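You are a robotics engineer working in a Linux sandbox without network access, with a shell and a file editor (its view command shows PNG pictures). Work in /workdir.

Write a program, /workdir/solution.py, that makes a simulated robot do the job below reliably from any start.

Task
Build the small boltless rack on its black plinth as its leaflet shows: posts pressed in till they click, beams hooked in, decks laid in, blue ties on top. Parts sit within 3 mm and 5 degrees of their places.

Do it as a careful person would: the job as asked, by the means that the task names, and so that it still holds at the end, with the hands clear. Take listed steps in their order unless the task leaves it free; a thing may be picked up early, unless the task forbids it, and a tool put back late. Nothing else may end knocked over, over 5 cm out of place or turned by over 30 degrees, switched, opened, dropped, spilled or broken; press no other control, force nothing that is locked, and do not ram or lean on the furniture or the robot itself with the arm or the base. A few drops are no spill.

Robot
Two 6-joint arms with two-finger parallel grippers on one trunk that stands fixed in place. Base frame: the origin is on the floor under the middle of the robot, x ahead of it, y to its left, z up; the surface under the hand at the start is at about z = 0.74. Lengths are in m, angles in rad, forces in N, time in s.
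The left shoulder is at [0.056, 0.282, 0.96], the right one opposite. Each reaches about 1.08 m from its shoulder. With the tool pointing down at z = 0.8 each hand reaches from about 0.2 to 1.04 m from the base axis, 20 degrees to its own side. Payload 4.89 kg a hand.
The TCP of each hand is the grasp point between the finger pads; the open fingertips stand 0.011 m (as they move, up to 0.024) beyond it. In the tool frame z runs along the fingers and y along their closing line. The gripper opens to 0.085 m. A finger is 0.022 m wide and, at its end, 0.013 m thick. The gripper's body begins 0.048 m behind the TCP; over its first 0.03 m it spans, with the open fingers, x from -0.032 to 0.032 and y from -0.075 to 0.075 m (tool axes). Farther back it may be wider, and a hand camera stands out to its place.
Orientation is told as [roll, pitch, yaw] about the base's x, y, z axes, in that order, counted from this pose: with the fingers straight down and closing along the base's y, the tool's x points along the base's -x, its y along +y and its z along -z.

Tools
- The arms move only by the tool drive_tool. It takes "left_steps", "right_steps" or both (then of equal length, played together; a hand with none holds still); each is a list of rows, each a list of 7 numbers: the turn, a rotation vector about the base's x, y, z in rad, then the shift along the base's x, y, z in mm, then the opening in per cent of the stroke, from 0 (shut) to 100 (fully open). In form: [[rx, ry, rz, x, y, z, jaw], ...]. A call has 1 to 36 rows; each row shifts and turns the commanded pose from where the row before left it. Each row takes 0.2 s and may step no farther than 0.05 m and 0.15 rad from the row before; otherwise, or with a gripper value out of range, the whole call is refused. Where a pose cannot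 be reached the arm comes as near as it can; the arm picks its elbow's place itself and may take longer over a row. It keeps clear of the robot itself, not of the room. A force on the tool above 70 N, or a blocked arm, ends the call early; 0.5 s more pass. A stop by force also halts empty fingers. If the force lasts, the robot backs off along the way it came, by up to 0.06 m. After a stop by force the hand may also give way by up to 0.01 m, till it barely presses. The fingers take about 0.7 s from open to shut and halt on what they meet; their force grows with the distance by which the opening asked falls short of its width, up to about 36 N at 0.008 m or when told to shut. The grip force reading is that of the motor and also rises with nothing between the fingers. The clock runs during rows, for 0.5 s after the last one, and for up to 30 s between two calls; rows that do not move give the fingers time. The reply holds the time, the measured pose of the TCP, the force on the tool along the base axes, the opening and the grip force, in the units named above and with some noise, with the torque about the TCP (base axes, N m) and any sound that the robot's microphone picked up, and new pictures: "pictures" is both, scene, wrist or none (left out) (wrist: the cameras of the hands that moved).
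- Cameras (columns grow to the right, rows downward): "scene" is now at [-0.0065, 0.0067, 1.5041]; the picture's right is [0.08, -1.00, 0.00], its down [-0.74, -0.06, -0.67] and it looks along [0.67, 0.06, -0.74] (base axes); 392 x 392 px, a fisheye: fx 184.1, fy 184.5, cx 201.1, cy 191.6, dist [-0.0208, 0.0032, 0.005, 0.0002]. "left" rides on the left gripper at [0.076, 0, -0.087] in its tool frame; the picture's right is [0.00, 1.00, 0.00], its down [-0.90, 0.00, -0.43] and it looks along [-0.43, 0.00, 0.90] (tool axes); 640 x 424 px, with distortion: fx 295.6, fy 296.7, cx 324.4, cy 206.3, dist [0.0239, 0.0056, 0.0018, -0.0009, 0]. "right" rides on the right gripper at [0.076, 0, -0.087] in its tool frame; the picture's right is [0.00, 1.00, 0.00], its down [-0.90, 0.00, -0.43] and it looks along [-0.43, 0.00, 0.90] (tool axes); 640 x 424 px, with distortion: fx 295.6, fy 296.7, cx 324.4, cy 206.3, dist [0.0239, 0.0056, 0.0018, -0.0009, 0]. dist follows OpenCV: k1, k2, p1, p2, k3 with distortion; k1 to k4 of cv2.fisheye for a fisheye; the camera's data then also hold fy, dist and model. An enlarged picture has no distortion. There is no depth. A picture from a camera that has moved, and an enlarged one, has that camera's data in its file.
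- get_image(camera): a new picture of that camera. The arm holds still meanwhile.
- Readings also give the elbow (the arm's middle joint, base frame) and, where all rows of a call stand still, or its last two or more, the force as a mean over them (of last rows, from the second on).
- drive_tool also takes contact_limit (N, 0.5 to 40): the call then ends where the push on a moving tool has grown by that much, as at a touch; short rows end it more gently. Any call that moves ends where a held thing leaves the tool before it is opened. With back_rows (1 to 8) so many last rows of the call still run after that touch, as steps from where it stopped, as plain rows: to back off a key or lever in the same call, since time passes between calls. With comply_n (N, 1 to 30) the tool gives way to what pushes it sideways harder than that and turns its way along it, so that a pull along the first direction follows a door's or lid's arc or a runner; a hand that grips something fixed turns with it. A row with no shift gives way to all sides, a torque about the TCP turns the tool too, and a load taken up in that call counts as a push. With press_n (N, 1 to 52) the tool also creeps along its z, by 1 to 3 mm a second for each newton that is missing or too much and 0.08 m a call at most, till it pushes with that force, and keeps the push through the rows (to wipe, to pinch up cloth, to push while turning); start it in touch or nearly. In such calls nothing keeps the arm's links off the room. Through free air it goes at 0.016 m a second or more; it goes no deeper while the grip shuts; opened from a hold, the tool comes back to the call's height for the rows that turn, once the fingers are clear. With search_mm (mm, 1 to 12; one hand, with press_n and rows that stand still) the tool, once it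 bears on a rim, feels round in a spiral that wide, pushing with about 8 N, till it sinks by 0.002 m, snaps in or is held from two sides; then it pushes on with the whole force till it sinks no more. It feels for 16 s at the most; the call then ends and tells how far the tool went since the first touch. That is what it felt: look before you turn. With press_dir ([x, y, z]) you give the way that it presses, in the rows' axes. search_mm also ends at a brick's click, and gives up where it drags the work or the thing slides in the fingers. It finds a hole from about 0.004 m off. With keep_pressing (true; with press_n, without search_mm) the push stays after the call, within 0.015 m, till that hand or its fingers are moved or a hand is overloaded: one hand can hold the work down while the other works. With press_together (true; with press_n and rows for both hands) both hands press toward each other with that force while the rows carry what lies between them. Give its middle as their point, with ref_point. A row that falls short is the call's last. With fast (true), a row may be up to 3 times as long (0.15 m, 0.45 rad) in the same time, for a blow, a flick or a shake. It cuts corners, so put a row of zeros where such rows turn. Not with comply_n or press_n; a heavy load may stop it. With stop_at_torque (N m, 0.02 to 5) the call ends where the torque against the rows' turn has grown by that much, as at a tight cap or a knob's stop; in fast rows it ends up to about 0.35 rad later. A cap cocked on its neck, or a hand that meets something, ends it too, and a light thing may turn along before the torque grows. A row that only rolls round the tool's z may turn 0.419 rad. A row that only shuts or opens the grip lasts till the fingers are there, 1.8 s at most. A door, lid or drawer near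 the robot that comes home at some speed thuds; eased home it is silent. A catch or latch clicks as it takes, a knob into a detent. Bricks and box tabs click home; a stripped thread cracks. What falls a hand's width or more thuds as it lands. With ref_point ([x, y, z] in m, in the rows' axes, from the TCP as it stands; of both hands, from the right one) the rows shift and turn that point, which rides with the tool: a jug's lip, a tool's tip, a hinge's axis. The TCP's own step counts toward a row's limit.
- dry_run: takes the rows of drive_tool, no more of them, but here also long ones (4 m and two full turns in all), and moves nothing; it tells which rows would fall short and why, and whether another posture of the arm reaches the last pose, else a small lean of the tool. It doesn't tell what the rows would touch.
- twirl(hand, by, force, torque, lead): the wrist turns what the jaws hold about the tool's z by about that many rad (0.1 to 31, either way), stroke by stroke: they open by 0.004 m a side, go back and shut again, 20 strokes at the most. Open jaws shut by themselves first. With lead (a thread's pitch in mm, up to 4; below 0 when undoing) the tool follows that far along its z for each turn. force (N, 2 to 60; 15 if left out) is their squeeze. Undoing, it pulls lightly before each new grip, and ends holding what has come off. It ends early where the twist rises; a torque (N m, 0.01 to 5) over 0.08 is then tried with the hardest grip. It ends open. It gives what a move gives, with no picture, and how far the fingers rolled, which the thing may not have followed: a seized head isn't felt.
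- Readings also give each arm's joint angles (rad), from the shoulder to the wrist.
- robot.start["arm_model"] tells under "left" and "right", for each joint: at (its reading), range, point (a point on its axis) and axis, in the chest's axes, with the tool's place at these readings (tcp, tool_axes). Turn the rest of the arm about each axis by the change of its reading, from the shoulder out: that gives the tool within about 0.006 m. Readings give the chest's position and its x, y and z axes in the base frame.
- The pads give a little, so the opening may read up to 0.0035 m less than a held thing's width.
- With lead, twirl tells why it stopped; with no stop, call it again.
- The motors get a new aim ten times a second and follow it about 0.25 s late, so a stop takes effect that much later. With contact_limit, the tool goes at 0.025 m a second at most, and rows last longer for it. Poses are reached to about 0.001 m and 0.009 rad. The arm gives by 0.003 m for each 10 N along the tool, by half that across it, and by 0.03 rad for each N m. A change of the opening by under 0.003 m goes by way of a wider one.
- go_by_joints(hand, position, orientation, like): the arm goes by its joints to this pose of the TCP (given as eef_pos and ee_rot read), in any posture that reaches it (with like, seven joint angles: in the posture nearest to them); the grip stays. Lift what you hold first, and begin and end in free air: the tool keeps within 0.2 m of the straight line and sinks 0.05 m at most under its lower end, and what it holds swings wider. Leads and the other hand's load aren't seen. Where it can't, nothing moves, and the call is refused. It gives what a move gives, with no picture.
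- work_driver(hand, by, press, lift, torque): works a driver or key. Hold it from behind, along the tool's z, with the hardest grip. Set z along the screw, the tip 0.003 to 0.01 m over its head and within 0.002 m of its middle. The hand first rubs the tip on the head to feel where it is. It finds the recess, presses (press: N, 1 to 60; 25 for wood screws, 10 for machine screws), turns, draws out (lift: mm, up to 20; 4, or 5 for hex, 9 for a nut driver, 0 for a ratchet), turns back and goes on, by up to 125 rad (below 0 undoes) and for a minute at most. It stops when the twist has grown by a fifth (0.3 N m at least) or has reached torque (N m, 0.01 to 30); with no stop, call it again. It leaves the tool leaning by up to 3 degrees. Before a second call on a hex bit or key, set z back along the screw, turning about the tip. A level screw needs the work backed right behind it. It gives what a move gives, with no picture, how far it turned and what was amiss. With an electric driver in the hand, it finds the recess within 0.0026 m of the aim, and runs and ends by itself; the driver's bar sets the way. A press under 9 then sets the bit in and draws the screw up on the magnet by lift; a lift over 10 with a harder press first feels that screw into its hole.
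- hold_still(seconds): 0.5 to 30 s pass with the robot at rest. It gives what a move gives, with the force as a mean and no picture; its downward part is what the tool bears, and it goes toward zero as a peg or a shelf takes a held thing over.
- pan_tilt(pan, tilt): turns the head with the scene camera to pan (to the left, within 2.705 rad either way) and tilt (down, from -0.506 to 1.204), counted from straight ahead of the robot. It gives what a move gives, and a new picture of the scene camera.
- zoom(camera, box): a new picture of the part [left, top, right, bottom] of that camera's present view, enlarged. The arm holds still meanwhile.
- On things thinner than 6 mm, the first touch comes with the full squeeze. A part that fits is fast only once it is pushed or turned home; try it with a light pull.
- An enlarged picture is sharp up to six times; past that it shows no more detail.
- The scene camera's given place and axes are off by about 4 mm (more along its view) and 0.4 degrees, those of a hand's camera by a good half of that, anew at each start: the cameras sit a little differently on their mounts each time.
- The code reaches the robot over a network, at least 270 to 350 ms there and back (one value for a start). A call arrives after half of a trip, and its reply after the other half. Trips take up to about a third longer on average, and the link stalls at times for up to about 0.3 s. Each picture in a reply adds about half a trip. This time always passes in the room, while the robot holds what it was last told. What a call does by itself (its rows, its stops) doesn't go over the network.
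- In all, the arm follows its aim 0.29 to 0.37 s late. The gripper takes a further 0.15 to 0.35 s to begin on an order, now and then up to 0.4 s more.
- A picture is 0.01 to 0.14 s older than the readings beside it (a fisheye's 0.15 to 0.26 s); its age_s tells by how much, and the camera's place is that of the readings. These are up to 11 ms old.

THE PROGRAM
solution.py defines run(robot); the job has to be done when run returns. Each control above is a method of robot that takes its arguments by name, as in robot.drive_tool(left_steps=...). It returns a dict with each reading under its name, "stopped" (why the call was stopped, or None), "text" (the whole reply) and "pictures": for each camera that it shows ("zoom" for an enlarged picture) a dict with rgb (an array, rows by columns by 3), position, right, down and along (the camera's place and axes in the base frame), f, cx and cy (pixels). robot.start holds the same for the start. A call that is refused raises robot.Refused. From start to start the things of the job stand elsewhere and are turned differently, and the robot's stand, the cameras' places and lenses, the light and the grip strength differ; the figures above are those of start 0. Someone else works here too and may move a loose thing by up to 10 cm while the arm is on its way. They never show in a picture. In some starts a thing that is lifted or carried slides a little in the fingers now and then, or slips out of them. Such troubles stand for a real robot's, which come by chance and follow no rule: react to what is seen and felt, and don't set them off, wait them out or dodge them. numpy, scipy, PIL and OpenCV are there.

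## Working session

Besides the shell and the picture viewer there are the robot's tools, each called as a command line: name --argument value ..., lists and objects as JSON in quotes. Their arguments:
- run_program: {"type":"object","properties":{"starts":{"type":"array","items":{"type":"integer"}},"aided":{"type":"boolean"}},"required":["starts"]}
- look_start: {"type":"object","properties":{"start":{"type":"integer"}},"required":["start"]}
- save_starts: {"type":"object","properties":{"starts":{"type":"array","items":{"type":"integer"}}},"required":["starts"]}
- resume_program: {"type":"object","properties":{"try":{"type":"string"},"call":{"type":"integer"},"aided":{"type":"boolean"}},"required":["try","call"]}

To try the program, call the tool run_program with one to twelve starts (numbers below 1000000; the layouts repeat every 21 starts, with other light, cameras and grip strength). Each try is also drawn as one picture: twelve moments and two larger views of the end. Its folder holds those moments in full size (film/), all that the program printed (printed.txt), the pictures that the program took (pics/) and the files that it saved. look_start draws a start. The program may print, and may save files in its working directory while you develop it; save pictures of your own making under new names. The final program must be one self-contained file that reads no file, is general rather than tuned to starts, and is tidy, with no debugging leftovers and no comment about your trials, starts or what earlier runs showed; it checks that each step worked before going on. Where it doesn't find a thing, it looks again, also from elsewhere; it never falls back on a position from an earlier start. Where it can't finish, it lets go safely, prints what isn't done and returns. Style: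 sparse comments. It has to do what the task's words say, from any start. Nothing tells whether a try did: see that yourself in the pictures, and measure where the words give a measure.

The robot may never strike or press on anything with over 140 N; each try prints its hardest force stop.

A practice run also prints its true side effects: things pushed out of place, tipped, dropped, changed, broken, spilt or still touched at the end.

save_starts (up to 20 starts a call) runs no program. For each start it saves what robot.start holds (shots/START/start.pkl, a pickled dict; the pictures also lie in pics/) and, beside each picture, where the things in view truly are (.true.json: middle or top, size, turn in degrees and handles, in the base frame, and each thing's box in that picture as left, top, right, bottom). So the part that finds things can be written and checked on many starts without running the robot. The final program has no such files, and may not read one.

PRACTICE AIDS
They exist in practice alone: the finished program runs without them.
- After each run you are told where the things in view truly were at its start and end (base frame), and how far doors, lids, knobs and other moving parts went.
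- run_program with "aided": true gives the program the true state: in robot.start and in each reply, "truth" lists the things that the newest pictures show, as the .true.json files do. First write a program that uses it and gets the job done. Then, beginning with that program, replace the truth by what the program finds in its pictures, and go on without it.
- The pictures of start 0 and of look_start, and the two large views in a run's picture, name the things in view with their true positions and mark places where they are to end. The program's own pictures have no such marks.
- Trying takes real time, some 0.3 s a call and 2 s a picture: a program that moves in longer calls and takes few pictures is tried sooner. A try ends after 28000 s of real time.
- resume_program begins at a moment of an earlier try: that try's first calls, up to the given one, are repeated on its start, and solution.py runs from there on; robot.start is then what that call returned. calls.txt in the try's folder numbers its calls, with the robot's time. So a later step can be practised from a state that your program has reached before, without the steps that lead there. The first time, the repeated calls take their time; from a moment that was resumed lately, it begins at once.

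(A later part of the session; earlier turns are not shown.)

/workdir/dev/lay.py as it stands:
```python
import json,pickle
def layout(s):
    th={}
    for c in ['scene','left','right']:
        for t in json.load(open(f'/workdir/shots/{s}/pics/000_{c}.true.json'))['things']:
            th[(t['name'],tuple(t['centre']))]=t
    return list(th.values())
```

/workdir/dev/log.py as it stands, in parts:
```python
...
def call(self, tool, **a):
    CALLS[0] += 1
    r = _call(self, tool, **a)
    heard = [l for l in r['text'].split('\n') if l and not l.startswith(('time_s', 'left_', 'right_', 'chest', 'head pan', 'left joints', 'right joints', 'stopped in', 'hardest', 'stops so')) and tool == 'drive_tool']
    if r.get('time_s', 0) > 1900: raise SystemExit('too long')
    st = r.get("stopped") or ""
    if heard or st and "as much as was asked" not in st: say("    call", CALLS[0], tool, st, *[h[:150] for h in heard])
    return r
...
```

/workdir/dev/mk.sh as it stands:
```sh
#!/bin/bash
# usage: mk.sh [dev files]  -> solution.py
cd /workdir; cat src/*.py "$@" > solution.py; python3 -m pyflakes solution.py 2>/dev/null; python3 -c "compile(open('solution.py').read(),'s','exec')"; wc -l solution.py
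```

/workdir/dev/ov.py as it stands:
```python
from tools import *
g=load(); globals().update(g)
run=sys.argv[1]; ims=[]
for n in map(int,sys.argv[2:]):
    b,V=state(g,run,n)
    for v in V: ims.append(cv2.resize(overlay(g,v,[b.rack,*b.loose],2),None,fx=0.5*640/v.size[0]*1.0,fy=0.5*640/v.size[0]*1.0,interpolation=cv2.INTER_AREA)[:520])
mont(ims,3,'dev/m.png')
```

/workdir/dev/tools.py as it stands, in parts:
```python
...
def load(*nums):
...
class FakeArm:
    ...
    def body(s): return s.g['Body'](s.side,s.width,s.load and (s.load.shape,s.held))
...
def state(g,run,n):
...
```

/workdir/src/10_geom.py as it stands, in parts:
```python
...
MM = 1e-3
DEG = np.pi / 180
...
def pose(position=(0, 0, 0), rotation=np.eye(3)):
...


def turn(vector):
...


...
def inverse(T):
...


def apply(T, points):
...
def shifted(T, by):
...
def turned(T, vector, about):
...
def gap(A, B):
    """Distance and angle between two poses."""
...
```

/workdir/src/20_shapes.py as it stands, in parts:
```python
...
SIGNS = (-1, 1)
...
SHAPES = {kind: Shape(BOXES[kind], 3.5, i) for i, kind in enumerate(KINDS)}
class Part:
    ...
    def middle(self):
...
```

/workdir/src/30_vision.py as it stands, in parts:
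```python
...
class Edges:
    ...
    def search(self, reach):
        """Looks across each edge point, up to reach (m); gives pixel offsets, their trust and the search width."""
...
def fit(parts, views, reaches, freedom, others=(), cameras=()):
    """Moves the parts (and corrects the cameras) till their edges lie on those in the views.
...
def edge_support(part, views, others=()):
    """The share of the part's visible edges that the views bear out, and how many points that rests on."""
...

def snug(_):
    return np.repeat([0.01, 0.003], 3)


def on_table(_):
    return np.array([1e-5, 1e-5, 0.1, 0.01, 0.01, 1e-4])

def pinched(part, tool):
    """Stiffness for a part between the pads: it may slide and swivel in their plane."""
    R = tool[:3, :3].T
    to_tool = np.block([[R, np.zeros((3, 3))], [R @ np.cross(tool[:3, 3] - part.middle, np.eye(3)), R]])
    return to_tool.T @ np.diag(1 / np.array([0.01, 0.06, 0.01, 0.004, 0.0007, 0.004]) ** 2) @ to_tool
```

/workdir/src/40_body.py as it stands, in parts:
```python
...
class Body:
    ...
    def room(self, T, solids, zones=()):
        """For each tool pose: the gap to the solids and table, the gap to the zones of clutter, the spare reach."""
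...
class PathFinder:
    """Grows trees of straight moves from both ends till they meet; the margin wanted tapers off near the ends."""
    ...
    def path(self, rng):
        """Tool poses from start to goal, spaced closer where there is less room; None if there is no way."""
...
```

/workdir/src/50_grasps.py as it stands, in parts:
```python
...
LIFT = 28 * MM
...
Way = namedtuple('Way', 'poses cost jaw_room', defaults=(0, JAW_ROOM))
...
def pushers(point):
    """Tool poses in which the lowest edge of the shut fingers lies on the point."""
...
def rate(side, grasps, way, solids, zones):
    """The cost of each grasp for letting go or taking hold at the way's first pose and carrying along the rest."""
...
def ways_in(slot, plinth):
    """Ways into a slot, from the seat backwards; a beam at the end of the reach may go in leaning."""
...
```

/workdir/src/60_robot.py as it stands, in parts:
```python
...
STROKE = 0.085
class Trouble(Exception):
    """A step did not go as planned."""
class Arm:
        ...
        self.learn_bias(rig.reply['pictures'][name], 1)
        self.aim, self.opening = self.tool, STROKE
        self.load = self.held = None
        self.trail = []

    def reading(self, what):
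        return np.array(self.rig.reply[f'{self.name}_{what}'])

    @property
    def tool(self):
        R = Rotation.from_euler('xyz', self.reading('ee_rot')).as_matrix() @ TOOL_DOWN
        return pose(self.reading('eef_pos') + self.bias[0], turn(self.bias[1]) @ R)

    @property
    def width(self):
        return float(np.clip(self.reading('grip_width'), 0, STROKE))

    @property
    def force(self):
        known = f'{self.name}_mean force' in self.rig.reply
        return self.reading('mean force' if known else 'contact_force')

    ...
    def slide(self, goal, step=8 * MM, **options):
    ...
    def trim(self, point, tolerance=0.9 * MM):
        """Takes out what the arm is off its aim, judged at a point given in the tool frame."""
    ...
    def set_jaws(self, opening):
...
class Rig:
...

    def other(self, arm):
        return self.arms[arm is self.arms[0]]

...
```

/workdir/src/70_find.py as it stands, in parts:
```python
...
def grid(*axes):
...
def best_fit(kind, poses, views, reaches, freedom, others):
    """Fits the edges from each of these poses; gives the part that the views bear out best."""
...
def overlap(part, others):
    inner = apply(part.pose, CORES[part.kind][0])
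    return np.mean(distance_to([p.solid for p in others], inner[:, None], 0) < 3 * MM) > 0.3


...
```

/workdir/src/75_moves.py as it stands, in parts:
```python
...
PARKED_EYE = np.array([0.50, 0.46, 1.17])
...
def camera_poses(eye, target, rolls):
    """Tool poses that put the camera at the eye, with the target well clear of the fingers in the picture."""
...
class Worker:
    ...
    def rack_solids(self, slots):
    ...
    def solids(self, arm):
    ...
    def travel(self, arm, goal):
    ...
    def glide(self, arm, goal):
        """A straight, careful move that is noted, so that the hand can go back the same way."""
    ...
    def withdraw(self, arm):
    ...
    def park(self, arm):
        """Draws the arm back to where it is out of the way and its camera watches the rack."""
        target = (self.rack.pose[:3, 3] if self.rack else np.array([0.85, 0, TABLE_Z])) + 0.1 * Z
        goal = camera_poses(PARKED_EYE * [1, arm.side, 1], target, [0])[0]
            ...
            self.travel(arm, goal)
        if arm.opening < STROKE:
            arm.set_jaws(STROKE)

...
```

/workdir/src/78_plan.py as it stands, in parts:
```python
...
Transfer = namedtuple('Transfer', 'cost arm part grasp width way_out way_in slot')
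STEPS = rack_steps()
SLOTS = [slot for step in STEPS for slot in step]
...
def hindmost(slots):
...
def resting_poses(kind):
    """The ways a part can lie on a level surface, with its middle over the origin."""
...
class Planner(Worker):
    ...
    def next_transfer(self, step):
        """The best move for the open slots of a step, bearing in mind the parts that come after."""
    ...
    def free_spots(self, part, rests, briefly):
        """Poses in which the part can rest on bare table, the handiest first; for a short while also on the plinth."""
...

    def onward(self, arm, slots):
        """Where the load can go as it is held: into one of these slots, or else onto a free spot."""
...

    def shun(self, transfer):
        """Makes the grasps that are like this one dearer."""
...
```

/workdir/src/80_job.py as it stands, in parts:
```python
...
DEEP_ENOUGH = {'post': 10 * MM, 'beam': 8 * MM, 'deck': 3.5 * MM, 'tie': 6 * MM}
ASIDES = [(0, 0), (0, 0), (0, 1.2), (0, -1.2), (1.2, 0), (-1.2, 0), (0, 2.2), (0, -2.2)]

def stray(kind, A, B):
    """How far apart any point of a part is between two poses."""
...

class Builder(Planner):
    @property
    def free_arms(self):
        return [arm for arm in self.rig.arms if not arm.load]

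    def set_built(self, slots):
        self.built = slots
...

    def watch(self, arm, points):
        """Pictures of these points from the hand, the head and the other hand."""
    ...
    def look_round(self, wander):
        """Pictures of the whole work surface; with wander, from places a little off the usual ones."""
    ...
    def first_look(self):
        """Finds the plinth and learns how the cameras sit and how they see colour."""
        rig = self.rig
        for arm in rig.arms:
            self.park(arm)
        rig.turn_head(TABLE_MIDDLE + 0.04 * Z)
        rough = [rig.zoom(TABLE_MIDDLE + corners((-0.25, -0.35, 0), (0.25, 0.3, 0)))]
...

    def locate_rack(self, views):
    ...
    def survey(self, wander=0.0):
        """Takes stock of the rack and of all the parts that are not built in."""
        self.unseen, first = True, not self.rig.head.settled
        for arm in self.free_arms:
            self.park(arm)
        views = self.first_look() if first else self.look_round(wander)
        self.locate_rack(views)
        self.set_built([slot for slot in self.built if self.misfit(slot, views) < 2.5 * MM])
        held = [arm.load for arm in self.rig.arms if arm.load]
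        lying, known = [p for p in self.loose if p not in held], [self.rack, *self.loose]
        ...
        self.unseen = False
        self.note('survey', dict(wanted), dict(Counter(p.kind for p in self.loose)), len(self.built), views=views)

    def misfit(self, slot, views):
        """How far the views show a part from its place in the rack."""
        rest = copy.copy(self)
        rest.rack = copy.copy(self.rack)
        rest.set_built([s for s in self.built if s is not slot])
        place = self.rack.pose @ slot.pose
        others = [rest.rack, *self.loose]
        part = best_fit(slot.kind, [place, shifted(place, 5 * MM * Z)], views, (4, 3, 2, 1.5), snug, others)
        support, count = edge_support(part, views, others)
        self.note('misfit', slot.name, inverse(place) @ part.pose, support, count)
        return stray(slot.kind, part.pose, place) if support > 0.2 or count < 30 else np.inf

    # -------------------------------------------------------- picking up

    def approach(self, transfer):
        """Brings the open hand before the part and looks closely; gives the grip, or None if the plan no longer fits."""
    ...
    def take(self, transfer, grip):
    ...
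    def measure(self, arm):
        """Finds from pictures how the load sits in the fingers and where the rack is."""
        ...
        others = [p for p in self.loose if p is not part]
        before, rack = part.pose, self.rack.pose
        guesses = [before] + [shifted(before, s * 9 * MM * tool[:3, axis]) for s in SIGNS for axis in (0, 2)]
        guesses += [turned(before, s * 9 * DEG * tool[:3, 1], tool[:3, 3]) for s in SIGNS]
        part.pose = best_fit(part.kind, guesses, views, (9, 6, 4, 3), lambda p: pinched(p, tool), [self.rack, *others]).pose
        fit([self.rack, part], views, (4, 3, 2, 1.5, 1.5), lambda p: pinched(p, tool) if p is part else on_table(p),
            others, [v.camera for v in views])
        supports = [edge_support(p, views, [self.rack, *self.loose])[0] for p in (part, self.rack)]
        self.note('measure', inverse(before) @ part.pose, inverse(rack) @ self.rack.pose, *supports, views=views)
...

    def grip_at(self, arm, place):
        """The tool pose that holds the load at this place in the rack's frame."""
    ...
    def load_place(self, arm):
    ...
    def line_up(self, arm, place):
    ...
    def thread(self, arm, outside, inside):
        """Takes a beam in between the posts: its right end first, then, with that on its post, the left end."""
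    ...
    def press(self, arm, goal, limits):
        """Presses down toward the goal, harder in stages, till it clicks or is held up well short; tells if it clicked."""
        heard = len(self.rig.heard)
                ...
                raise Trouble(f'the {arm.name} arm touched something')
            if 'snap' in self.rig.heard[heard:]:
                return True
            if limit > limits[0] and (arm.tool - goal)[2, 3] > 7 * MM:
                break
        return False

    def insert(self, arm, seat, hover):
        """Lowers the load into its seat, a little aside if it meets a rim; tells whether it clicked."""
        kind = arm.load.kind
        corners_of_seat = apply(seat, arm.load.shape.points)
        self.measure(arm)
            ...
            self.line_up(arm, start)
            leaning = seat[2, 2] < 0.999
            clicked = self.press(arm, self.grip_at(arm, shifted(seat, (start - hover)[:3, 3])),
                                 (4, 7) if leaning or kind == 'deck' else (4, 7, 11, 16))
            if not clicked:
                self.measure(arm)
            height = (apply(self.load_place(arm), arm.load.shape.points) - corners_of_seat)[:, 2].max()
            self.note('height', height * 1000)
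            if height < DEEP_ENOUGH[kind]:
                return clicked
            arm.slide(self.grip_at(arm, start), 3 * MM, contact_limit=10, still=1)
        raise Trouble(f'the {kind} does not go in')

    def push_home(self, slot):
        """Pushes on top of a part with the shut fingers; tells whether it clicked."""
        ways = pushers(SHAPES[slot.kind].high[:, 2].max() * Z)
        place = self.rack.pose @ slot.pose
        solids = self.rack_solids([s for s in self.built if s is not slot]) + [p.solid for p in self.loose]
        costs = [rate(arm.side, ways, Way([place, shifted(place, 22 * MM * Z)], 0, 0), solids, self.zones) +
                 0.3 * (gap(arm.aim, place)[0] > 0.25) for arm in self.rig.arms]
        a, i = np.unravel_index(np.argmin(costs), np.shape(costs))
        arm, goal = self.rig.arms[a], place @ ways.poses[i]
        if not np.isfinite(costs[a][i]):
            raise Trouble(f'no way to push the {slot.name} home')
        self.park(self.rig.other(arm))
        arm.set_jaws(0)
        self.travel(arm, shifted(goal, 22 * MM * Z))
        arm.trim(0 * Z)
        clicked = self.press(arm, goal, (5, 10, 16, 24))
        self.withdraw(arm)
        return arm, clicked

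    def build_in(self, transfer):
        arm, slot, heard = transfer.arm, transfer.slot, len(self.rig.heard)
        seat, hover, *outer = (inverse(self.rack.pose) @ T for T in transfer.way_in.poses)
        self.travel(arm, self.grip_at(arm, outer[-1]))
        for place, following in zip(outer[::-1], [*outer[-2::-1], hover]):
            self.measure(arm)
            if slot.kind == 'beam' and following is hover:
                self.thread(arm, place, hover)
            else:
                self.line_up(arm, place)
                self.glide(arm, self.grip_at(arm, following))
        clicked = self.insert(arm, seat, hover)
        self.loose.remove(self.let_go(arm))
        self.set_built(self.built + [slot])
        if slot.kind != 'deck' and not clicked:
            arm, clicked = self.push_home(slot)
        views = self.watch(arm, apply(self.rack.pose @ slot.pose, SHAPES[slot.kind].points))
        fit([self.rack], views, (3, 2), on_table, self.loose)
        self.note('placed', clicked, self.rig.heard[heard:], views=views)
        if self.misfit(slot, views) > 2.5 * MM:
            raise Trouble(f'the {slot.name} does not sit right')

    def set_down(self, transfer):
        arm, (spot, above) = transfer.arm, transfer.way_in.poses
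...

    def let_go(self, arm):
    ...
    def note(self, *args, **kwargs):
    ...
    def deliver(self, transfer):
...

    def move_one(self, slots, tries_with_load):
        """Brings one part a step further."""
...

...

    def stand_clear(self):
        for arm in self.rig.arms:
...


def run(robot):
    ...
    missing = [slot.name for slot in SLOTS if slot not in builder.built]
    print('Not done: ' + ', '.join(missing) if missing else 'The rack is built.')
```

```bash
cd /workdir; grep -E "misfit|TROUBLE|placed" runs/020_start21/log.txt | head -42 | cut -c1-200; cat dev/mont.py; grep -E "misfit" runs/020_start22/log.txt | cut -c1-200
```

```text
  51 139 placed True heard: snap v4
  51 139 misfit far right post [0.4 0.2 -0.8|-0.0 0.0 -0.3] 0.51 471.80
  80 202 placed True heard: snap v8
  80 202 misfit near right post [-0.1 -0.4 -0.7|-0.2 0.0 0.1] 0.58 307.80
  106 253 placed True heard: snap v12
  106 253 misfit far left post [-0.1 0.4 -0.3|0.1 -0.0 -0.1] 0.55 473.20
  133 306 placed True heard: snap v16
  133 306 misfit near left post [-0.2 -0.0 -0.4|0.0 0.1 0.0] 0.53 494.80
  189 427 placed False  v22
  189 427 misfit lower far beam [2.1 -2.2 1.2|-0.3 -0.1 0.0] 0.76 310.20
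TROUBLE 189 the lower far beam does not sit right
  209 485 misfit far right post [-0.0 1.1 -0.9|-0.0 0.2 0.3] 0.45 869.40
  209 485 misfit near right post [-0.4 0.1 -0.1|-0.1 0.1 0.5] 0.45 1184.40
  209 485 misfit far left post [0.5 0.2 -0.2|-0.1 -0.2 0.0] 0.44 1240.20
  209 485 misfit near left post [-1.1 -0.2 0.2|-0.0 0.3 0.1] 0.45 1479.40
  209 485 misfit lower far beam [0.7 -1.0 0.8|0.0 -0.1 -0.1] 0.62 1032.60
  266 604 placed False  v29
  266 604 misfit lower near beam [1.4 -1.3 1.2|-0.4 -0.2 -0.2] 0.81 420.20
TROUBLE 266 the lower near beam does not sit right
  286 660 misfit far right post [0.6 1.0 -0.7|0.0 0.0 0.3] 0.40 956.00
  286 660 misfit near right post [-0.5 -0.3 -0.3|-0.3 0.2 0.3] 0.39 1092.40
  286 660 misfit far left post [0.5 0.6 -0.5|-0.0 -0.2 -0.0] 0.46 1281.60
  286 660 misfit near left post [-1.1 -0.5 0.0|-0.2 0.3 0.1] 0.41 1396.60
  286 660 misfit lower far beam [0.7 -1.3 1.3|0.1 -0.0 0.1] 0.62 1037.20
  286 660 misfit lower near beam [0.9 -0.7 1.2|-0.2 0.1 0.1] 0.66 1005.40
  322 737 placed False  v36
  322 737 misfit lower deck [0.4 -0.2 -0.1|-0.0 0.1 -0.1] 0.68 653.20
  376 858 placed False  v42
  376 858 misfit upper far beam [3.1 -2.6 1.4|-0.3 0.1 0.2] 0.66 391.60
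TROUBLE 376 the upper far beam does not sit right
  396 915 misfit far right post [-0.1 1.7 -0.8|0.1 0.1 0.1] 0.44 680.20
  396 915 misfit near right post [-0.2 0.3 -0.5|-0.1 0.1 0.2] 0.46 1051.20
  396 915 misfit far left post [0.7 -0.6 -0.0|-0.3 -0.3 -0.2] 0.44 855.00
  396 915 misfit near left post [-0.9 -0.7 0.2|-0.2 0.2 0.2] 0.44 1260.40
  396 915 misfit lower far beam [-0.3 0.0 0.0|0.0 -0.1 -0.1] 0.29 112.80
  396 915 misfit lower near beam [1.0 -1.2 1.3|0.0 0.0 -0.2] 0.57 564.40
  396 915 misfit lower deck [0.1 -0.6 0.2|-0.2 -0.1 -0.3] 0.45 1654.40
  396 915 misfit upper far beam [-1.5 -0.4 0.4|0.0 0.2 -0.2] 0.59 699.20
  453 1039 placed False  v49
  453 1039 misfit upper near beam [-1.0 -0.3 0.3|-0.2 -0.1 -0.0] 0.81 428.20
  482 1095 placed False  v54
  482 1095 misfit upper deck [0.0 -0.3 0.1|-0.1 0.0 0.1] 0.65 688.60
import sys, cv2, numpy as np
def mont(files, cols, out, w=None):
    ims=[cv2.imread(f) if isinstance(f,str) else f for f in files]
    if w: ims=[cv2.resize(i,(w,int(i.shape[0]*w/i.shape[1])),interpolation=cv2.INTER_AREA if w<i.shape[1] else cv2.INTER_CUBIC) for i in ims]
    H=max(i.shape[0] for i in ims); W=max(i.shape[1] for i in ims)
    rows=(len(ims)+cols-1)//cols
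    o=np.zeros((rows*H,cols*W,3),np.uint8)
    for k,i in enumerate(ims):
        o[(k//cols)*H:(k//cols)*H+i.shape[0],(k%cols)*W:(k%cols)*W+i.shape[1]]=i
    cv2.imwrite(out,o)
if __name__=='__main__':
    mont(sys.argv[4:],int(sys.argv[2]),sys.argv[1],int(sys.argv[3]) or None)
  51 141 misfit far right post [0.1 0.1 0.1|0.1 -0.1 0.0] 0.55 528.80
  81 202 misfit far left post [0.3 -0.2 0.3|0.1 -0.0 -0.5] 0.70 278.00
  111 258 misfit near left post [0.2 0.0 0.1|0.2 -0.0 0.1] 0.65 279.40
  147 329 misfit near right post [-0.5 -0.0 0.2|-0.1 0.1 -0.4] 0.53 494.20
  197 432 misfit lower far beam [-0.6 0.3 -0.2|0.3 0.0 -0.1] 0.74 377.00
  254 545 misfit lower near beam [-0.5 1.1 -0.8|-0.2 -0.1 -0.1] 0.81 410.40
  289 611 misfit lower deck [0.2 0.1 -0.1|-0.2 -0.1 0.1] 0.67 626.60
  355 735 misfit upper far beam [-0.6 -0.1 -0.1|-0.1 0.1 -0.1] 0.76 392.60
  414 849 misfit upper near beam [-0.9 0.7 -0.3|-0.0 0.0 -0.1] 0.78 412.40
  445 908 misfit upper deck [0.1 0.1 -0.4|-0.3 -0.1 -0.0] 0.60 665.40
  487 992 misfit left tie [-0.5 -0.2 0.6|-0.2 0.7 -0.0] 0.76 343.20
  535 1082 misfit right tie [-0.8 -0.4 0.4|-0.1 0.7 -0.1] 0.72 348.20
  555 1140 misfit far right post [0.1 -0.8 0.3|-0.1 -0.1 0.0] 0.38 400.20
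  555 1140 misfit far left post [0.7 -0.8 -0.4|-0.1 0.0 0.2] 0.40 676.00
  555 1140 misfit near left post [0.2 -0.3 -0.1|-0.0 -0.0 0.3] 0.45 1041.20
  555 1140 misfit near right post [-0.2 -0.2 -0.1|0.0 -0.1 -0.2] 0.50 937.00
  555 1140 misfit lower far beam [-0.2 -0.1 0.0|-0.0 -0.0 0.0] 0.12 26.80
  555 1140 misfit lower near beam [0.2 0.1 0.0|-0.0 0.0 -0.0] 0.66 480.40
  555 1140 misfit lower deck [0.8 0.2 -1.3|0.3 -0.1 0.0] 0.39 739.40
  555 1140 misfit upper far beam [1.3 -0.8 -0.6|0.0 -0.1 0.1] 0.19 26.20
  555 1140 misfit upper near beam [0.0 0.5 -0.1|0.0 0.1 0.0] 0.70 458.80
  555 1140 misfit upper deck [1.0 -0.4 0.2|-0.1 -0.1 -0.0] 0.40 1403.80
  555 1140 misfit left tie [0.1 -0.0 0.3|0.0 -0.1 0.1] 0.56 885.00
  555 1140 misfit right tie [-0.7 -0.2 0.4|-0.1 -0.2 -0.0] 0.56 769.60
```

```bash
cd /workdir; python3 dev/ov.py 020_start21 42 59
```

```text
(no output)
```

View /workdir/dev/m.png

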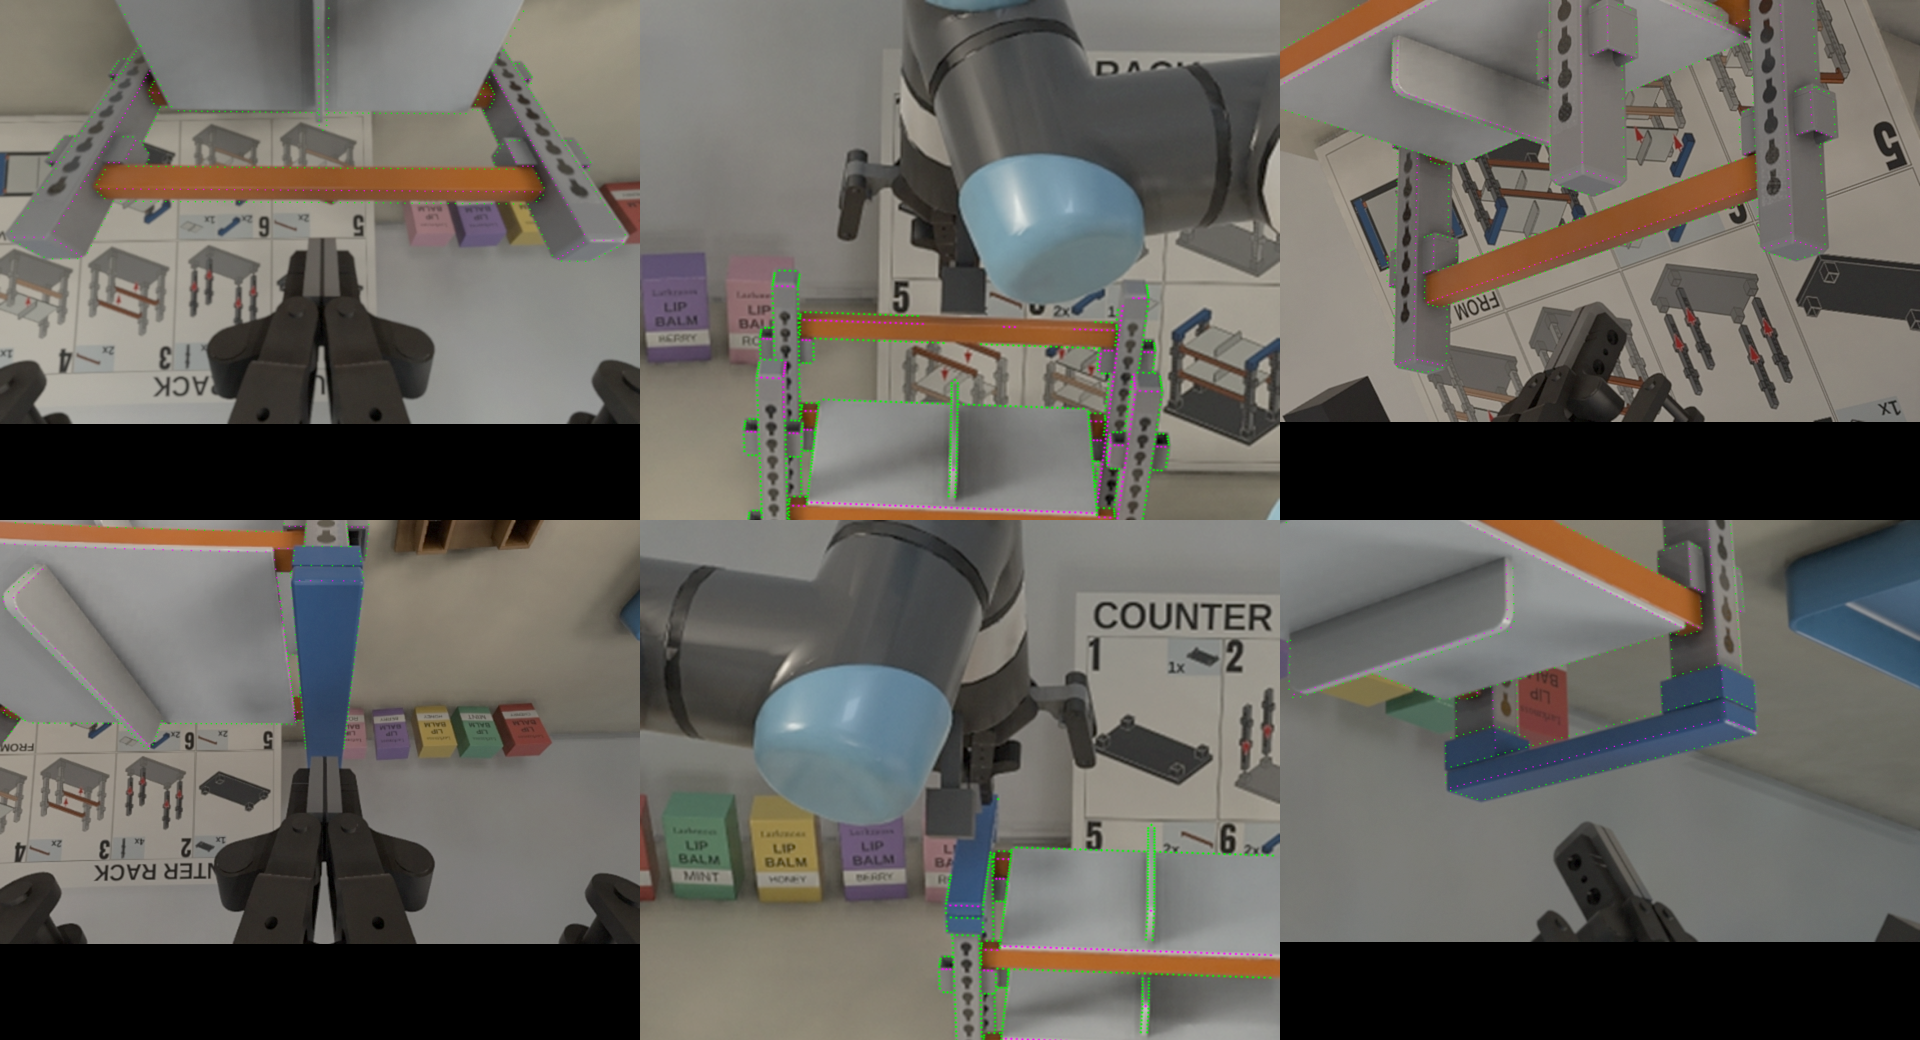

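```bash
cd /workdir/dev; cat > q1.py <<'E'
from tools import *
g=load(); globals().update(g)
b,V=state(g,'020_start29',31)
arm=b.rig.arms[1]
b.loose=[p for p in b.loose if not (p.kind=='deck' and np.linalg.norm(p.middle[:2]-[.7087,-.3268])<0.03)]
for unseen in (False,True):
    b.unseen=unseen
    target=b.rack.pose[:3,3]+0.1*Z
    goal=camera_poses(PARKED_EYE*[1,arm.side,1],target,[0])[0]
    t=time.time()
    pf=PathFinder(arm.body,arm.aim,goal,b.solids(arm),b.zones)
    print(unseen,pf.end_room, pf.path(b.rng) is not None,time.time()-t)
    for h in (0.02,0.05,0.1,0.15,0.2,0.25):
        print(h,arm.body.room(shifted(arm.aim,h*Z)[None],b.solids(arm),b.zones))
E
python3 q1.py
```

```text
False [[0.053 0.008 0.256]
 [0.06  0.06  0.079]] True 0.022907495498657227
0.02 [[0.06  0.028 0.256]]
0.05 [[0.06  0.058 0.256]]
0.1 [[0.06  0.06  0.256]]
0.15 [[0.06  0.06  0.256]]
0.2 [[0.06  0.06  0.244]]
0.25 [[0.06  0.06  0.218]]
True [[ 0.053 -0.122  0.256]
 [ 0.06   0.06   0.079]] False 6.959031820297241
0.02 [[ 0.06  -0.125  0.256]]
0.05 [[ 0.06  -0.123  0.256]]
0.1 [[ 0.06  -0.082  0.256]]
0.15 [[ 0.06  -0.032  0.256]]
0.2 [[0.06  0.018 0.244]]
0.25 [[0.06  0.06  0.218]]
```

```bash
cd /workdir; python3 - <<'E'
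import re
p='src/30_vision.py'; s=open(p).read()
s=s.replace('''def snug(_):
    return np.repeat([0.01, 0.003], 3)


''','')
s=s.replace('''def pinched(part, tool):
    """Stiffness for a part between the pads: it may slide and swivel in their plane."""
    R = tool[:3, :3].T
    to_tool = np.block([[R, np.zeros((3, 3))], [R @ np.cross(tool[:3, 3] - part.middle, np.eye(3)), R]])
    return to_tool.T @ np.diag(1 / np.array([0.01, 0.06, 0.01, 0.004, 0.0007, 0.004]) ** 2) @ to_tool
''','''def stiffness_in(frame, part, spread):
    """Stiffness for a part that may turn about and shift along the axes of this frame."""
    R = frame[:3, :3].T
    to_frame = np.block([[R, np.zeros((3, 3))], [R @ np.cross(frame[:3, 3] - part.middle, np.eye(3)), R]])
    return to_frame.T @ np.diag(1 / np.array(spread) ** 2) @ to_frame


def pinched(part, tool):
    """Between the pads a part may slide and swivel in their plane."""
    return stiffness_in(tool, part, [0.01, 0.06, 0.01, 0.004, 0.0007, 0.004])


def seated(part):
    """In the rack a part may stand too high or aslant; a deck may also lie too far along the beams."""
    play = {'post': [0, 0, 0, 0, 0], 'beam': [0, 1, 0, 0, 0], 'deck': [1, 1, 0, 1, 0], 'tie': [1, 0, 0, 0, 0]}[part.kind]
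    return stiffness_in(part.pose, part, np.where(play + [1], 0.01, np.repeat([1e-4, 1e-5], 3)))
''')
open(p,'w').write(s)
E
cd dev; cat > q2.py <<'E'
from tools import *
g=load(); globals().update(g)
import re
def misfit(self, slot, views):
    rest = copy.copy(self)
    rest.rack = copy.copy(self.rack)
    rest.set_built([s for s in self.built if s is not slot])
    place = self.rack.pose @ slot.pose
    others = [rest.rack, *self.loose]
    part = best_fit(slot.kind, [place, shifted(place, 5 * MM * Z)], views, (4, 3, 2, 1.5), seated, others)
    support, count = edge_support(part, views, others)
    return stray(slot.kind, part.pose, place)*1000, support, count
for run in sys.argv[1:]:
    L=open(f'/workdir/runs/{run}/log.txt').read().split('\n'); out=[]
    for i,l in enumerate(L):
        if ' placed ' in l:
            b,V=state(g,run,int(l.split(' v')[-1])); name=re.search(r'misfit (.*?) \[',L[i+1]).group(1)
            slot=[s for s in SLOTS if s.name==name][0]
            out.append('%s %.1f/%.2f'%(name[:-3],*misfit(b,slot,V)[:2]))
    print(run,*out,sep='; ')
    for i,l in enumerate(L):
        if ' survey ' in l:
            b,V=state(g,run,int(l.split(' v')[-1]))
            if len(b.built)>9: b.set_built(SLOTS); b.loose=[]
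            if b.built: print('  survey',*['%.1f/%.2f'%misfit(b,s,V)[:2] for s in b.built])
E
python3 q2.py 020_start21 020_start22 020_start24 020_start29
```

```text
020_start21; far right p 0.5/0.47; near right p 0.7/0.57; far left p 0.2/0.54; near left p 0.5/0.53; lower far b 0.7/0.74; lower near b 0.1/0.70; lower d 0.5/0.65; upper far b 0.1/0.60; upper near b 0.1/0.78; upper d 0.1/0.65; left  0.9/0.77; right  1.0/0.73
  survey 0.1/0.44 0.2/0.42 0.0/0.45 0.1/0.49 0.3/0.63
  survey 0.2/0.46 0.1/0.40 0.1/0.43 0.1/0.43 0.5/0.65 0.2/0.69
  survey 0.0/0.43 0.1/0.40 0.0/0.44 0.2/0.48 0.6/0.29 0.4/0.63 0.4/0.48 0.2/0.64
  survey 0.7/0.43 0.6/0.29 0.3/0.43 0.4/0.47 0.2/0.54 0.4/0.62 1.2/0.45 0.2/0.36 0.2/0.65 0.4/0.44 0.7/0.63 0.6/0.55
  survey 0.6/0.42 0.5/0.41 0.5/0.48 0.2/0.23 0.5/0.28 0.1/0.64 0.3/0.47 0.7/0.56 0.1/0.55
020_start22; far right p 0.1/0.54; far left p 0.1/0.68; near left p 0.0/0.64; near right p 0.2/0.50; lower far b 0.3/0.73; lower near b 0.7/0.72; lower d 0.5/0.66; upper far b 0.5/0.76; upper near b 0.6/0.72; upper d 0.9/0.61; left  0.5/0.73; right  0.3/0.65
  survey 0.8/0.36 0.6/0.37 0.5/0.44 0.9/0.45 0.4/0.13 0.2/0.62 2.1/0.39 1.9/0.27 0.3/0.64 1.2/0.38 0.1/0.55 0.4/0.50
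020_start24; far left p 0.6/0.60; far right p 0.4/0.60; near right p 0.3/0.55; near left p 0.6/0.51; lower far b 0.6/0.67; lower near b 0.2/0.74; lower d 0.4/0.61; upper far b 0.6/0.67; upper near b 0.5/0.71; upper d 0.3/0.62; left  1.0/0.58; right  1.0/0.58
  survey 0.5/0.43 1.0/0.37 0.7/0.42 0.9/0.46 0.9/0.14 0.2/0.68 5.4/0.41 0.6/0.21 0.3/0.71 0.7/0.48 0.9/0.54 0.6/0.54
  survey 0.3/0.41 1.3/0.40 0.8/0.44 0.9/0.43 0.8/0.20 0.2/0.71 5.1/0.42 0.6/0.23 0.3/0.74 3.4/0.46 0.7/0.59 0.8/0.53
  survey 0.2/0.43 1.1/0.39 0.6/0.44 0.8/0.46 1.0/0.15 0.1/0.74 5.5/0.40 0.5/0.23 0.3/0.75 0.9/0.49 0.7/0.57 0.8/0.59
  survey 0.3/0.44 1.1/0.43 0.4/0.44 0.9/0.45 1.1/0.15 0.2/0.72 1.6/0.37 1.1/0.24 0.3/0.72 0.9/0.49 1.2/0.58 0.8/0.54
  survey 0.3/0.42 1.2/0.38 0.6/0.40 0.9/0.45 1.0/0.19 0.2/0.65 1.6/0.41 0.6/0.23 0.3/0.64 1.3/0.49 0.9/0.57 0.8/0.54
020_start29; far left p 0.1/0.66; far right p 0.3/0.52; near left p 0.3/0.55; near right p 0.4/0.50; lower far b 0.3/0.71; lower near b 0.5/0.76
```

```bash
cd /workdir; python3 - <<'E'
p='src/80_job.py'; s=open(p).read()
def rep(a,b):
    global s
    assert s.count(a)==1,(s.count(a),a)
    s=s.replace(a,b)
rep('''ASIDES =''','''PUSHES = {'post': (4, 7, 11, 16), 'beam': (4, 7), 'deck': (4, 7), 'tie': (4, 7, 11, 16)}
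ASIDES =''')
rep('''    def set_built(self, slots):''','''    @property
    def step(self):
        """The leaflet's step that is under way, or its last."""
        return next((step for step in STEPS if not set(step) <= set(self.built)), STEPS[-1])

    def set_built(self, slots):''')
rep('''        self.unseen, first = True, not self.rig.head.settled
        for arm in self.free_arms:
            self.park(arm)
        views = self.first_look() if first else self.look_round(wander)
        self.locate_rack(views)
        self.set_built([slot for slot in self.built if self.misfit(slot, views) < 2.5 * MM])
''','''        first = not self.rig.head.settled
        for arm in self.rig.arms:
            self.withdraw(arm)
        for arm in self.rig.arms:
            self.park(arm)
        self.unseen = True
        views = self.first_look() if first else self.look_round(wander)
        self.locate_rack(views)
''')
rep('''        rig = self.rig
        for arm in rig.arms:
            self.park(arm)
        rig.turn_head''','''        rig = self.rig
        rig.turn_head''')
rep('''len(self.built), views=views)

    def misfit(self, slot, views):
        """How far the views show a part from its place in the rack."""
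''','''len(self.built), views=views)
        for slot in self.step:
            if slot in self.built and self.misfit(slot, views) > 4 * MM:
                self.reject(slot)

    def reject(self, slot):
        self.set_built([s for s in self.built if s is not slot])
        raise Trouble(f'the {slot.name} does not sit right')

    def misfit(self, slot, views):
        """How far the views show a part from its place in the rack."""
''')
rep("(4, 3, 2, 1.5), snug, others)","(4, 3, 2, 1.5), seated, others)")
rep('''        before, rack = part.pose, self.rack.pose
        guesses = [before] + [shifted(before, s * 9 * MM * tool[:3, axis]) for s in SIGNS for axis in (0, 2)]
        guesses += [turned(before, s * 9 * DEG * tool[:3, 1], tool[:3, 3]) for s in SIGNS]
        part.pose = best_fit(part.kind, guesses, views, (9, 6, 4, 3), lambda p: pinched(p, tool), [self.rack, *others]).pose
''','''        before, rack = part.pose, self.rack.pose
        for slips in (SMALL_SLIPS, LARGE_SLIPS):
            guesses = [tool @ pose((x * MM, 0, z * MM), turn(a * DEG * Y)) @ arm.held for x, z, a in slips]
            part.pose = best_fit(part.kind, guesses, views, (9, 6, 4, 3), lambda p: pinched(p, tool), [self.rack, *others]).pose
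            if edge_support(part, views, [self.rack, *others])[0] > 0.42:
                break
''')
rep('''ASIDES =''','''SMALL_SLIPS = np.r_[np.zeros((1, 3)), 9 * np.eye(3), -9 * np.eye(3)]
LARGE_SLIPS = np.r_[SMALL_SLIPS, grid((-14, 0, 14), (0, 14), (-45, -30, -15, 0, 15, 30, 45)).reshape(-1, 3)]
ASIDES =''')
rep('''        """Presses down toward the goal, harder in stages, till it clicks or is held up well short; tells if it clicked."""''',
'''        """Presses down toward the goal, harder in stages, till it clicks or is held up well short."""''')
rep('''            if 'snap' in self.rig.heard[heard:]:
                return True
            if limit > limits[0] and (arm.tool - goal)[2, 3] > 7 * MM:
                break
        return False
''','''            if 'snap' in self.rig.heard[heard:] or limit > limits[0] and (arm.tool - goal)[2, 3] > 7 * MM:
                return
''')
rep('''        """Lowers the load into its seat, a little aside if it meets a rim; tells whether it clicked."""
        kind = arm.load.kind
''','''        """Lowers the load into its seat, a little aside if it meets a rim."""
        kind, clicks = arm.load.kind, self.rig.clicks
''')
rep('''            leaning = seat[2, 2] < 0.999
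            clicked = self.press(arm, self.grip_at(arm, shifted(seat, (start - hover)[:3, 3])),
                                 (4, 7) if leaning or kind == 'deck' else (4, 7, 11, 16))
            if not clicked:
                self.measure(arm)
''','''            self.press(arm, self.grip_at(arm, shifted(seat, (start - hover)[:3, 3])), PUSHES[kind])
            if self.rig.clicks > clicks:
                return
            self.measure(arm)
''')
rep('''                return clicked
            arm.slide(self.grip_at(arm, start)''','''                return
            arm.slide(self.grip_at(arm, start)''')
a=s.index('    def push_home'); b=s.index('    def set_down')
s=s[:a]+'''    def push_home(self, slot):
        """Pushes with the shut fingers on top of a part, or of the tie that caps it; gives the arm that did."""
        place = self.rack.pose @ slot.pose
        pile = [slot] + [s for s in self.built if s.kind == 'tie' and s.pose[0, 3] == slot.pose[0, 3]]
        top = pile[-1].pose[2, 3] + SHAPES[pile[-1].kind].high[:, 2].max()
        ways, way = pushers((top - slot.pose[2, 3]) * Z), Way([place, shifted(place, 22 * MM * Z)], 0, 0)
        solids = self.rack_solids([s for s in self.built if s not in pile]) + [p.solid for p in self.loose]
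        costs = [rate(arm.side, ways, way, solids, self.zones) + 0.3 * (gap(arm.aim, place)[0] > 0.25) for arm in self.rig.arms]
        a, i = np.unravel_index(np.argmin(costs), np.shape(costs))
        arm, goal = self.rig.arms[a], place @ ways.poses[i]
        if not np.isfinite(costs[a][i]):
            raise Trouble(f'no way to push the {slot.name} home')
        self.park(self.rig.other(arm))
        arm.set_jaws(0)
        self.travel(arm, shifted(goal, 22 * MM * Z))
        arm.trim(0 * Z)
        self.press(arm, goal, (5, 10, 16, 24))
        self.withdraw(arm)
        return arm

    def click_posts(self):
        """Pushes on the posts, the newest first, till as many clicks hold as there are posts."""
        posts = [s for s in self.built if s.kind == 'post']
        for slot in posts[::-1]:
            if self.rig.clicks + self.silent < len(posts):
                self.push_home(slot)
        self.silent = max(0, len(posts) - self.rig.clicks)

    def seat_error(self, arm, slot):
        views = self.watch(arm, apply(self.rack.pose @ slot.pose, SHAPES[slot.kind].points))
        fit([self.rack], views, (3, 2), on_table, self.loose)
        self.note('placed', self.rig.clicks, views=views)
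        return self.misfit(slot, views)

    def bring(self, arm, way):
        """Carries the load to where it hovers over its seat."""
        hover, *outer = (inverse(self.rack.pose) @ T for T in way.poses[1:])
        kind, held = arm.load.kind, arm.held
        self.travel(arm, self.grip_at(arm, outer[-1]))
        for place, following in zip(outer[::-1], [*outer[-2::-1], hover]):
            self.measure(arm)
            if stray(kind, held, arm.held) > 7 * MM and not np.isfinite(self.rate_held(arm, way)):
                raise Trouble(f'the {kind} has slid too far in the fingers')
            if kind == 'beam' and following is hover:
                self.thread(arm, place, hover)
            else:
                self.line_up(arm, place)
                self.glide(arm, self.grip_at(arm, following))

    def build_in(self, transfer):
        arm, slot = transfer.arm, transfer.slot
        seat, hover = (inverse(self.rack.pose) @ T for T in transfer.way_in.poses[:2])
        if slot.kind == 'post' or stray(slot.kind, self.load_place(arm), hover) > 25 * MM:
            self.bring(arm, transfer.way_in)
        self.insert(arm, seat, hover)
        self.loose.remove(self.let_go(arm))
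        self.set_built(self.built + [slot])
        error = self.seat_error(arm, slot)
        if 2 * MM < error < DEEP_ENOUGH[slot.kind] and slot.kind != 'deck':
            error = self.seat_error(self.push_home(slot), slot)
        if error > 2.5 * MM:
            self.reject(slot)

'''+s[b:]
a=s.index('    def move_one'); b=s.index('    def stand_clear')
s=s[:a]+'''    def move_one(self, tries_with_load):
        """Brings one part a step further."""
        slots = [s for s in self.step if s not in self.built]
        for arm in self.rig.arms:
            if arm.load:
                transfer = self.onward(arm, hindmost(slots) if tries_with_load < 2 else [])
                self.note('onward', transfer=transfer)
                return self.deliver(transfer)
        transfer = self.next_transfer(slots)
        self.note('transfer', transfer=transfer)
        try:
            grip = self.approach(transfer)
            if grip is not None:
                self.take(transfer, grip)
                self.deliver(transfer)
        except Trouble:
            self.shun(transfer)
            raise

    def work(self):
        """Goes through the leaflet; after a setback, and at the end, it takes stock anew."""
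        setbacks, tries_with_load, fresh = 0, 0, False
        for _ in range(MOST_MOVES):
            try:
                if not fresh:
                    self.survey(0.06 * bool(setbacks))
                    fresh = True
                elif len(self.built) < len(SLOTS):
                    self.move_one(tries_with_load)
                    self.click_posts()
                    fresh = len(self.built) < len(SLOTS)
                else:
                    return
            except Trouble as trouble:
                print('Setback:', trouble)
                setbacks, fresh = setbacks + 1, False
                tries_with_load = tries_with_load + 1 if len(self.free_arms) < 2 else 0
                if setbacks > MOST_SETBACKS:
                    return

'''+s[b:]
rep('''class Builder(Planner):
''','''class Builder(Planner):
    silent = 0

''')
rep('''ASIDES =''','''MOST_MOVES, MOST_SETBACKS = 80, 14
ASIDES =''')
rep('''    print('Not done''','''    missing += ['the click of a post'] * bool(builder.silent)
    print('Not done''')
open(p,'w').write(s)

p='src/78_plan.py'; s=open(p).read()
a=s.index('    def onward'); b=s.index('    def shun')
s=s[:a]+'''    def rate_held(self, arm, way):
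        held = SimpleNamespace(poses=inverse(arm.held)[None], widths=np.array([arm.width]))
        return rate(arm.side, held, way, self.solids(arm)[:-1], self.zones)[0] + way.cost

    def onward(self, arm, slots):
        """Where the load can go as it is held: into one of these slots, or else onto a free spot."""
        part = arm.load
        options = [(way, slot) for slot in slots if slot.kind == part.kind for way in ways_in(slot, self.rack.pose)]
        options += [(Way([T, shifted(T, LIFT * Z)], 8 + 3 * T[0, 3]), None)
                    for T in self.free_spots(part, resting_poses(part.kind), True)[:300]]
        costs = [self.rate_held(arm, way) for way, _ in options]
        if not np.isfinite(costs).any():
            raise Trouble(f'no place to put the {part.kind} down')
        return Transfer(min(costs), arm, part, inverse(arm.held), arm.width, None, *options[np.argmin(costs)])

'''+s[b:]
open(p,'w').write(s)

p='src/75_moves.py'; s=open(p).read()
rep("if arm.opening < STROKE:","if arm.opening < STROKE and not arm.load:")
open(p,'w').write(s)
p='src/60_robot.py'; s=open(p).read()
rep('''    def other(self, arm):''','''    @property
    def clicks(self):
        """How many posts have clicked in and not popped out again."""
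        return self.heard.count('snap') - self.heard.count('pop')

    def other(self, arm):''')
open(p,'w').write(s)
E
sed -i 's/> 1900: raise/> 2200: raise/' dev/log.py; dev/mk.sh dev/log.py; grep -n "pop" -r runs/*/log.txt runs/*/printed.txt | head -3 | cut -c1-300
```

```text
1818 solution.py
runs/016_start22/log.txt:76:    call 247 drive_tool  heard: pop
runs/009_start0/printed.txt:58:pull 100.5 [949.22  33.73 959.65] [  0.52 -29.51  -2.46] F [ 1.5  1.7 -1.5] T [0.21, 0.0, 0.04] w 0.016 ['heard: pop']
```

```bash
cd /workdir; python3 - <<'E'
p='src/80_job.py'; s=open(p).read()
def rep(a,b):
    global s
    assert s.count(a)==1,(s.count(a),a)
    s=s.replace(a,b)
a=s.index('        for slot in self.step:\n'); b=s.index('    # -------------------------------------------------------- picking up')
s=s[:a]+'''        for slot in self.step:
            if slot in self.built:
                self.accept(slot, *self.misfit(slot, views), 4 * MM)

    def misfit(self, slot, views):
        """A built part as the views show it, and how far that is from its place."""
        rest = copy.copy(self)
        rest.rack = copy.copy(self.rack)
        rest.set_built([s for s in self.built if s is not slot])
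        place = self.rack.pose @ slot.pose
        others = [rest.rack, *self.loose]
        part = best_fit(slot.kind, [place, shifted(place, 5 * MM * Z)], views, (4, 3, 2, 1.5), seated, others)
        support, count = edge_support(part, views, others)
        self.note('misfit', slot.name, inverse(place) @ part.pose, support, count)
        return part, stray(slot.kind, part.pose, place) if support > 0.2 or count < 150 else np.inf

    def accept(self, slot, part, error, tolerance):
        """Counts a part as loose again if it is too far from its place."""
        if error > tolerance:
            self.set_built([s for s in self.built if s is not slot])
            self.loose.append(part)
            raise Trouble(f'the {slot.name} does not sit right')

'''+s[b:]
rep('''    def seat_error(self, arm, slot):''','''    def inspect(self, arm, slot):''')
rep('''        error = self.seat_error(arm, slot)
        if 2 * MM < error < DEEP_ENOUGH[slot.kind] and slot.kind != 'deck':
            error = self.seat_error(self.push_home(slot), slot)
        if error > 2.5 * MM:
            self.reject(slot)
''','''        part, error = self.inspect(arm, slot)
        if 2 * MM < error < DEEP_ENOUGH[slot.kind] and slot.kind != 'deck':
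            part, error = self.inspect(self.push_home(slot), slot)
        self.accept(slot, part, error, 2.5 * MM)
''')
rep("if slot.kind == 'post' or stray(","if stray(")
open(p,'w').write(s)
p='src/70_find.py'; s=open(p).read()
rep("< 3 * MM) > 0.3","< 3 * MM) > 0.36")
open(p,'w').write(s)
E
dev/mk.sh dev/log.py
```

```text
1820 solution.py
```

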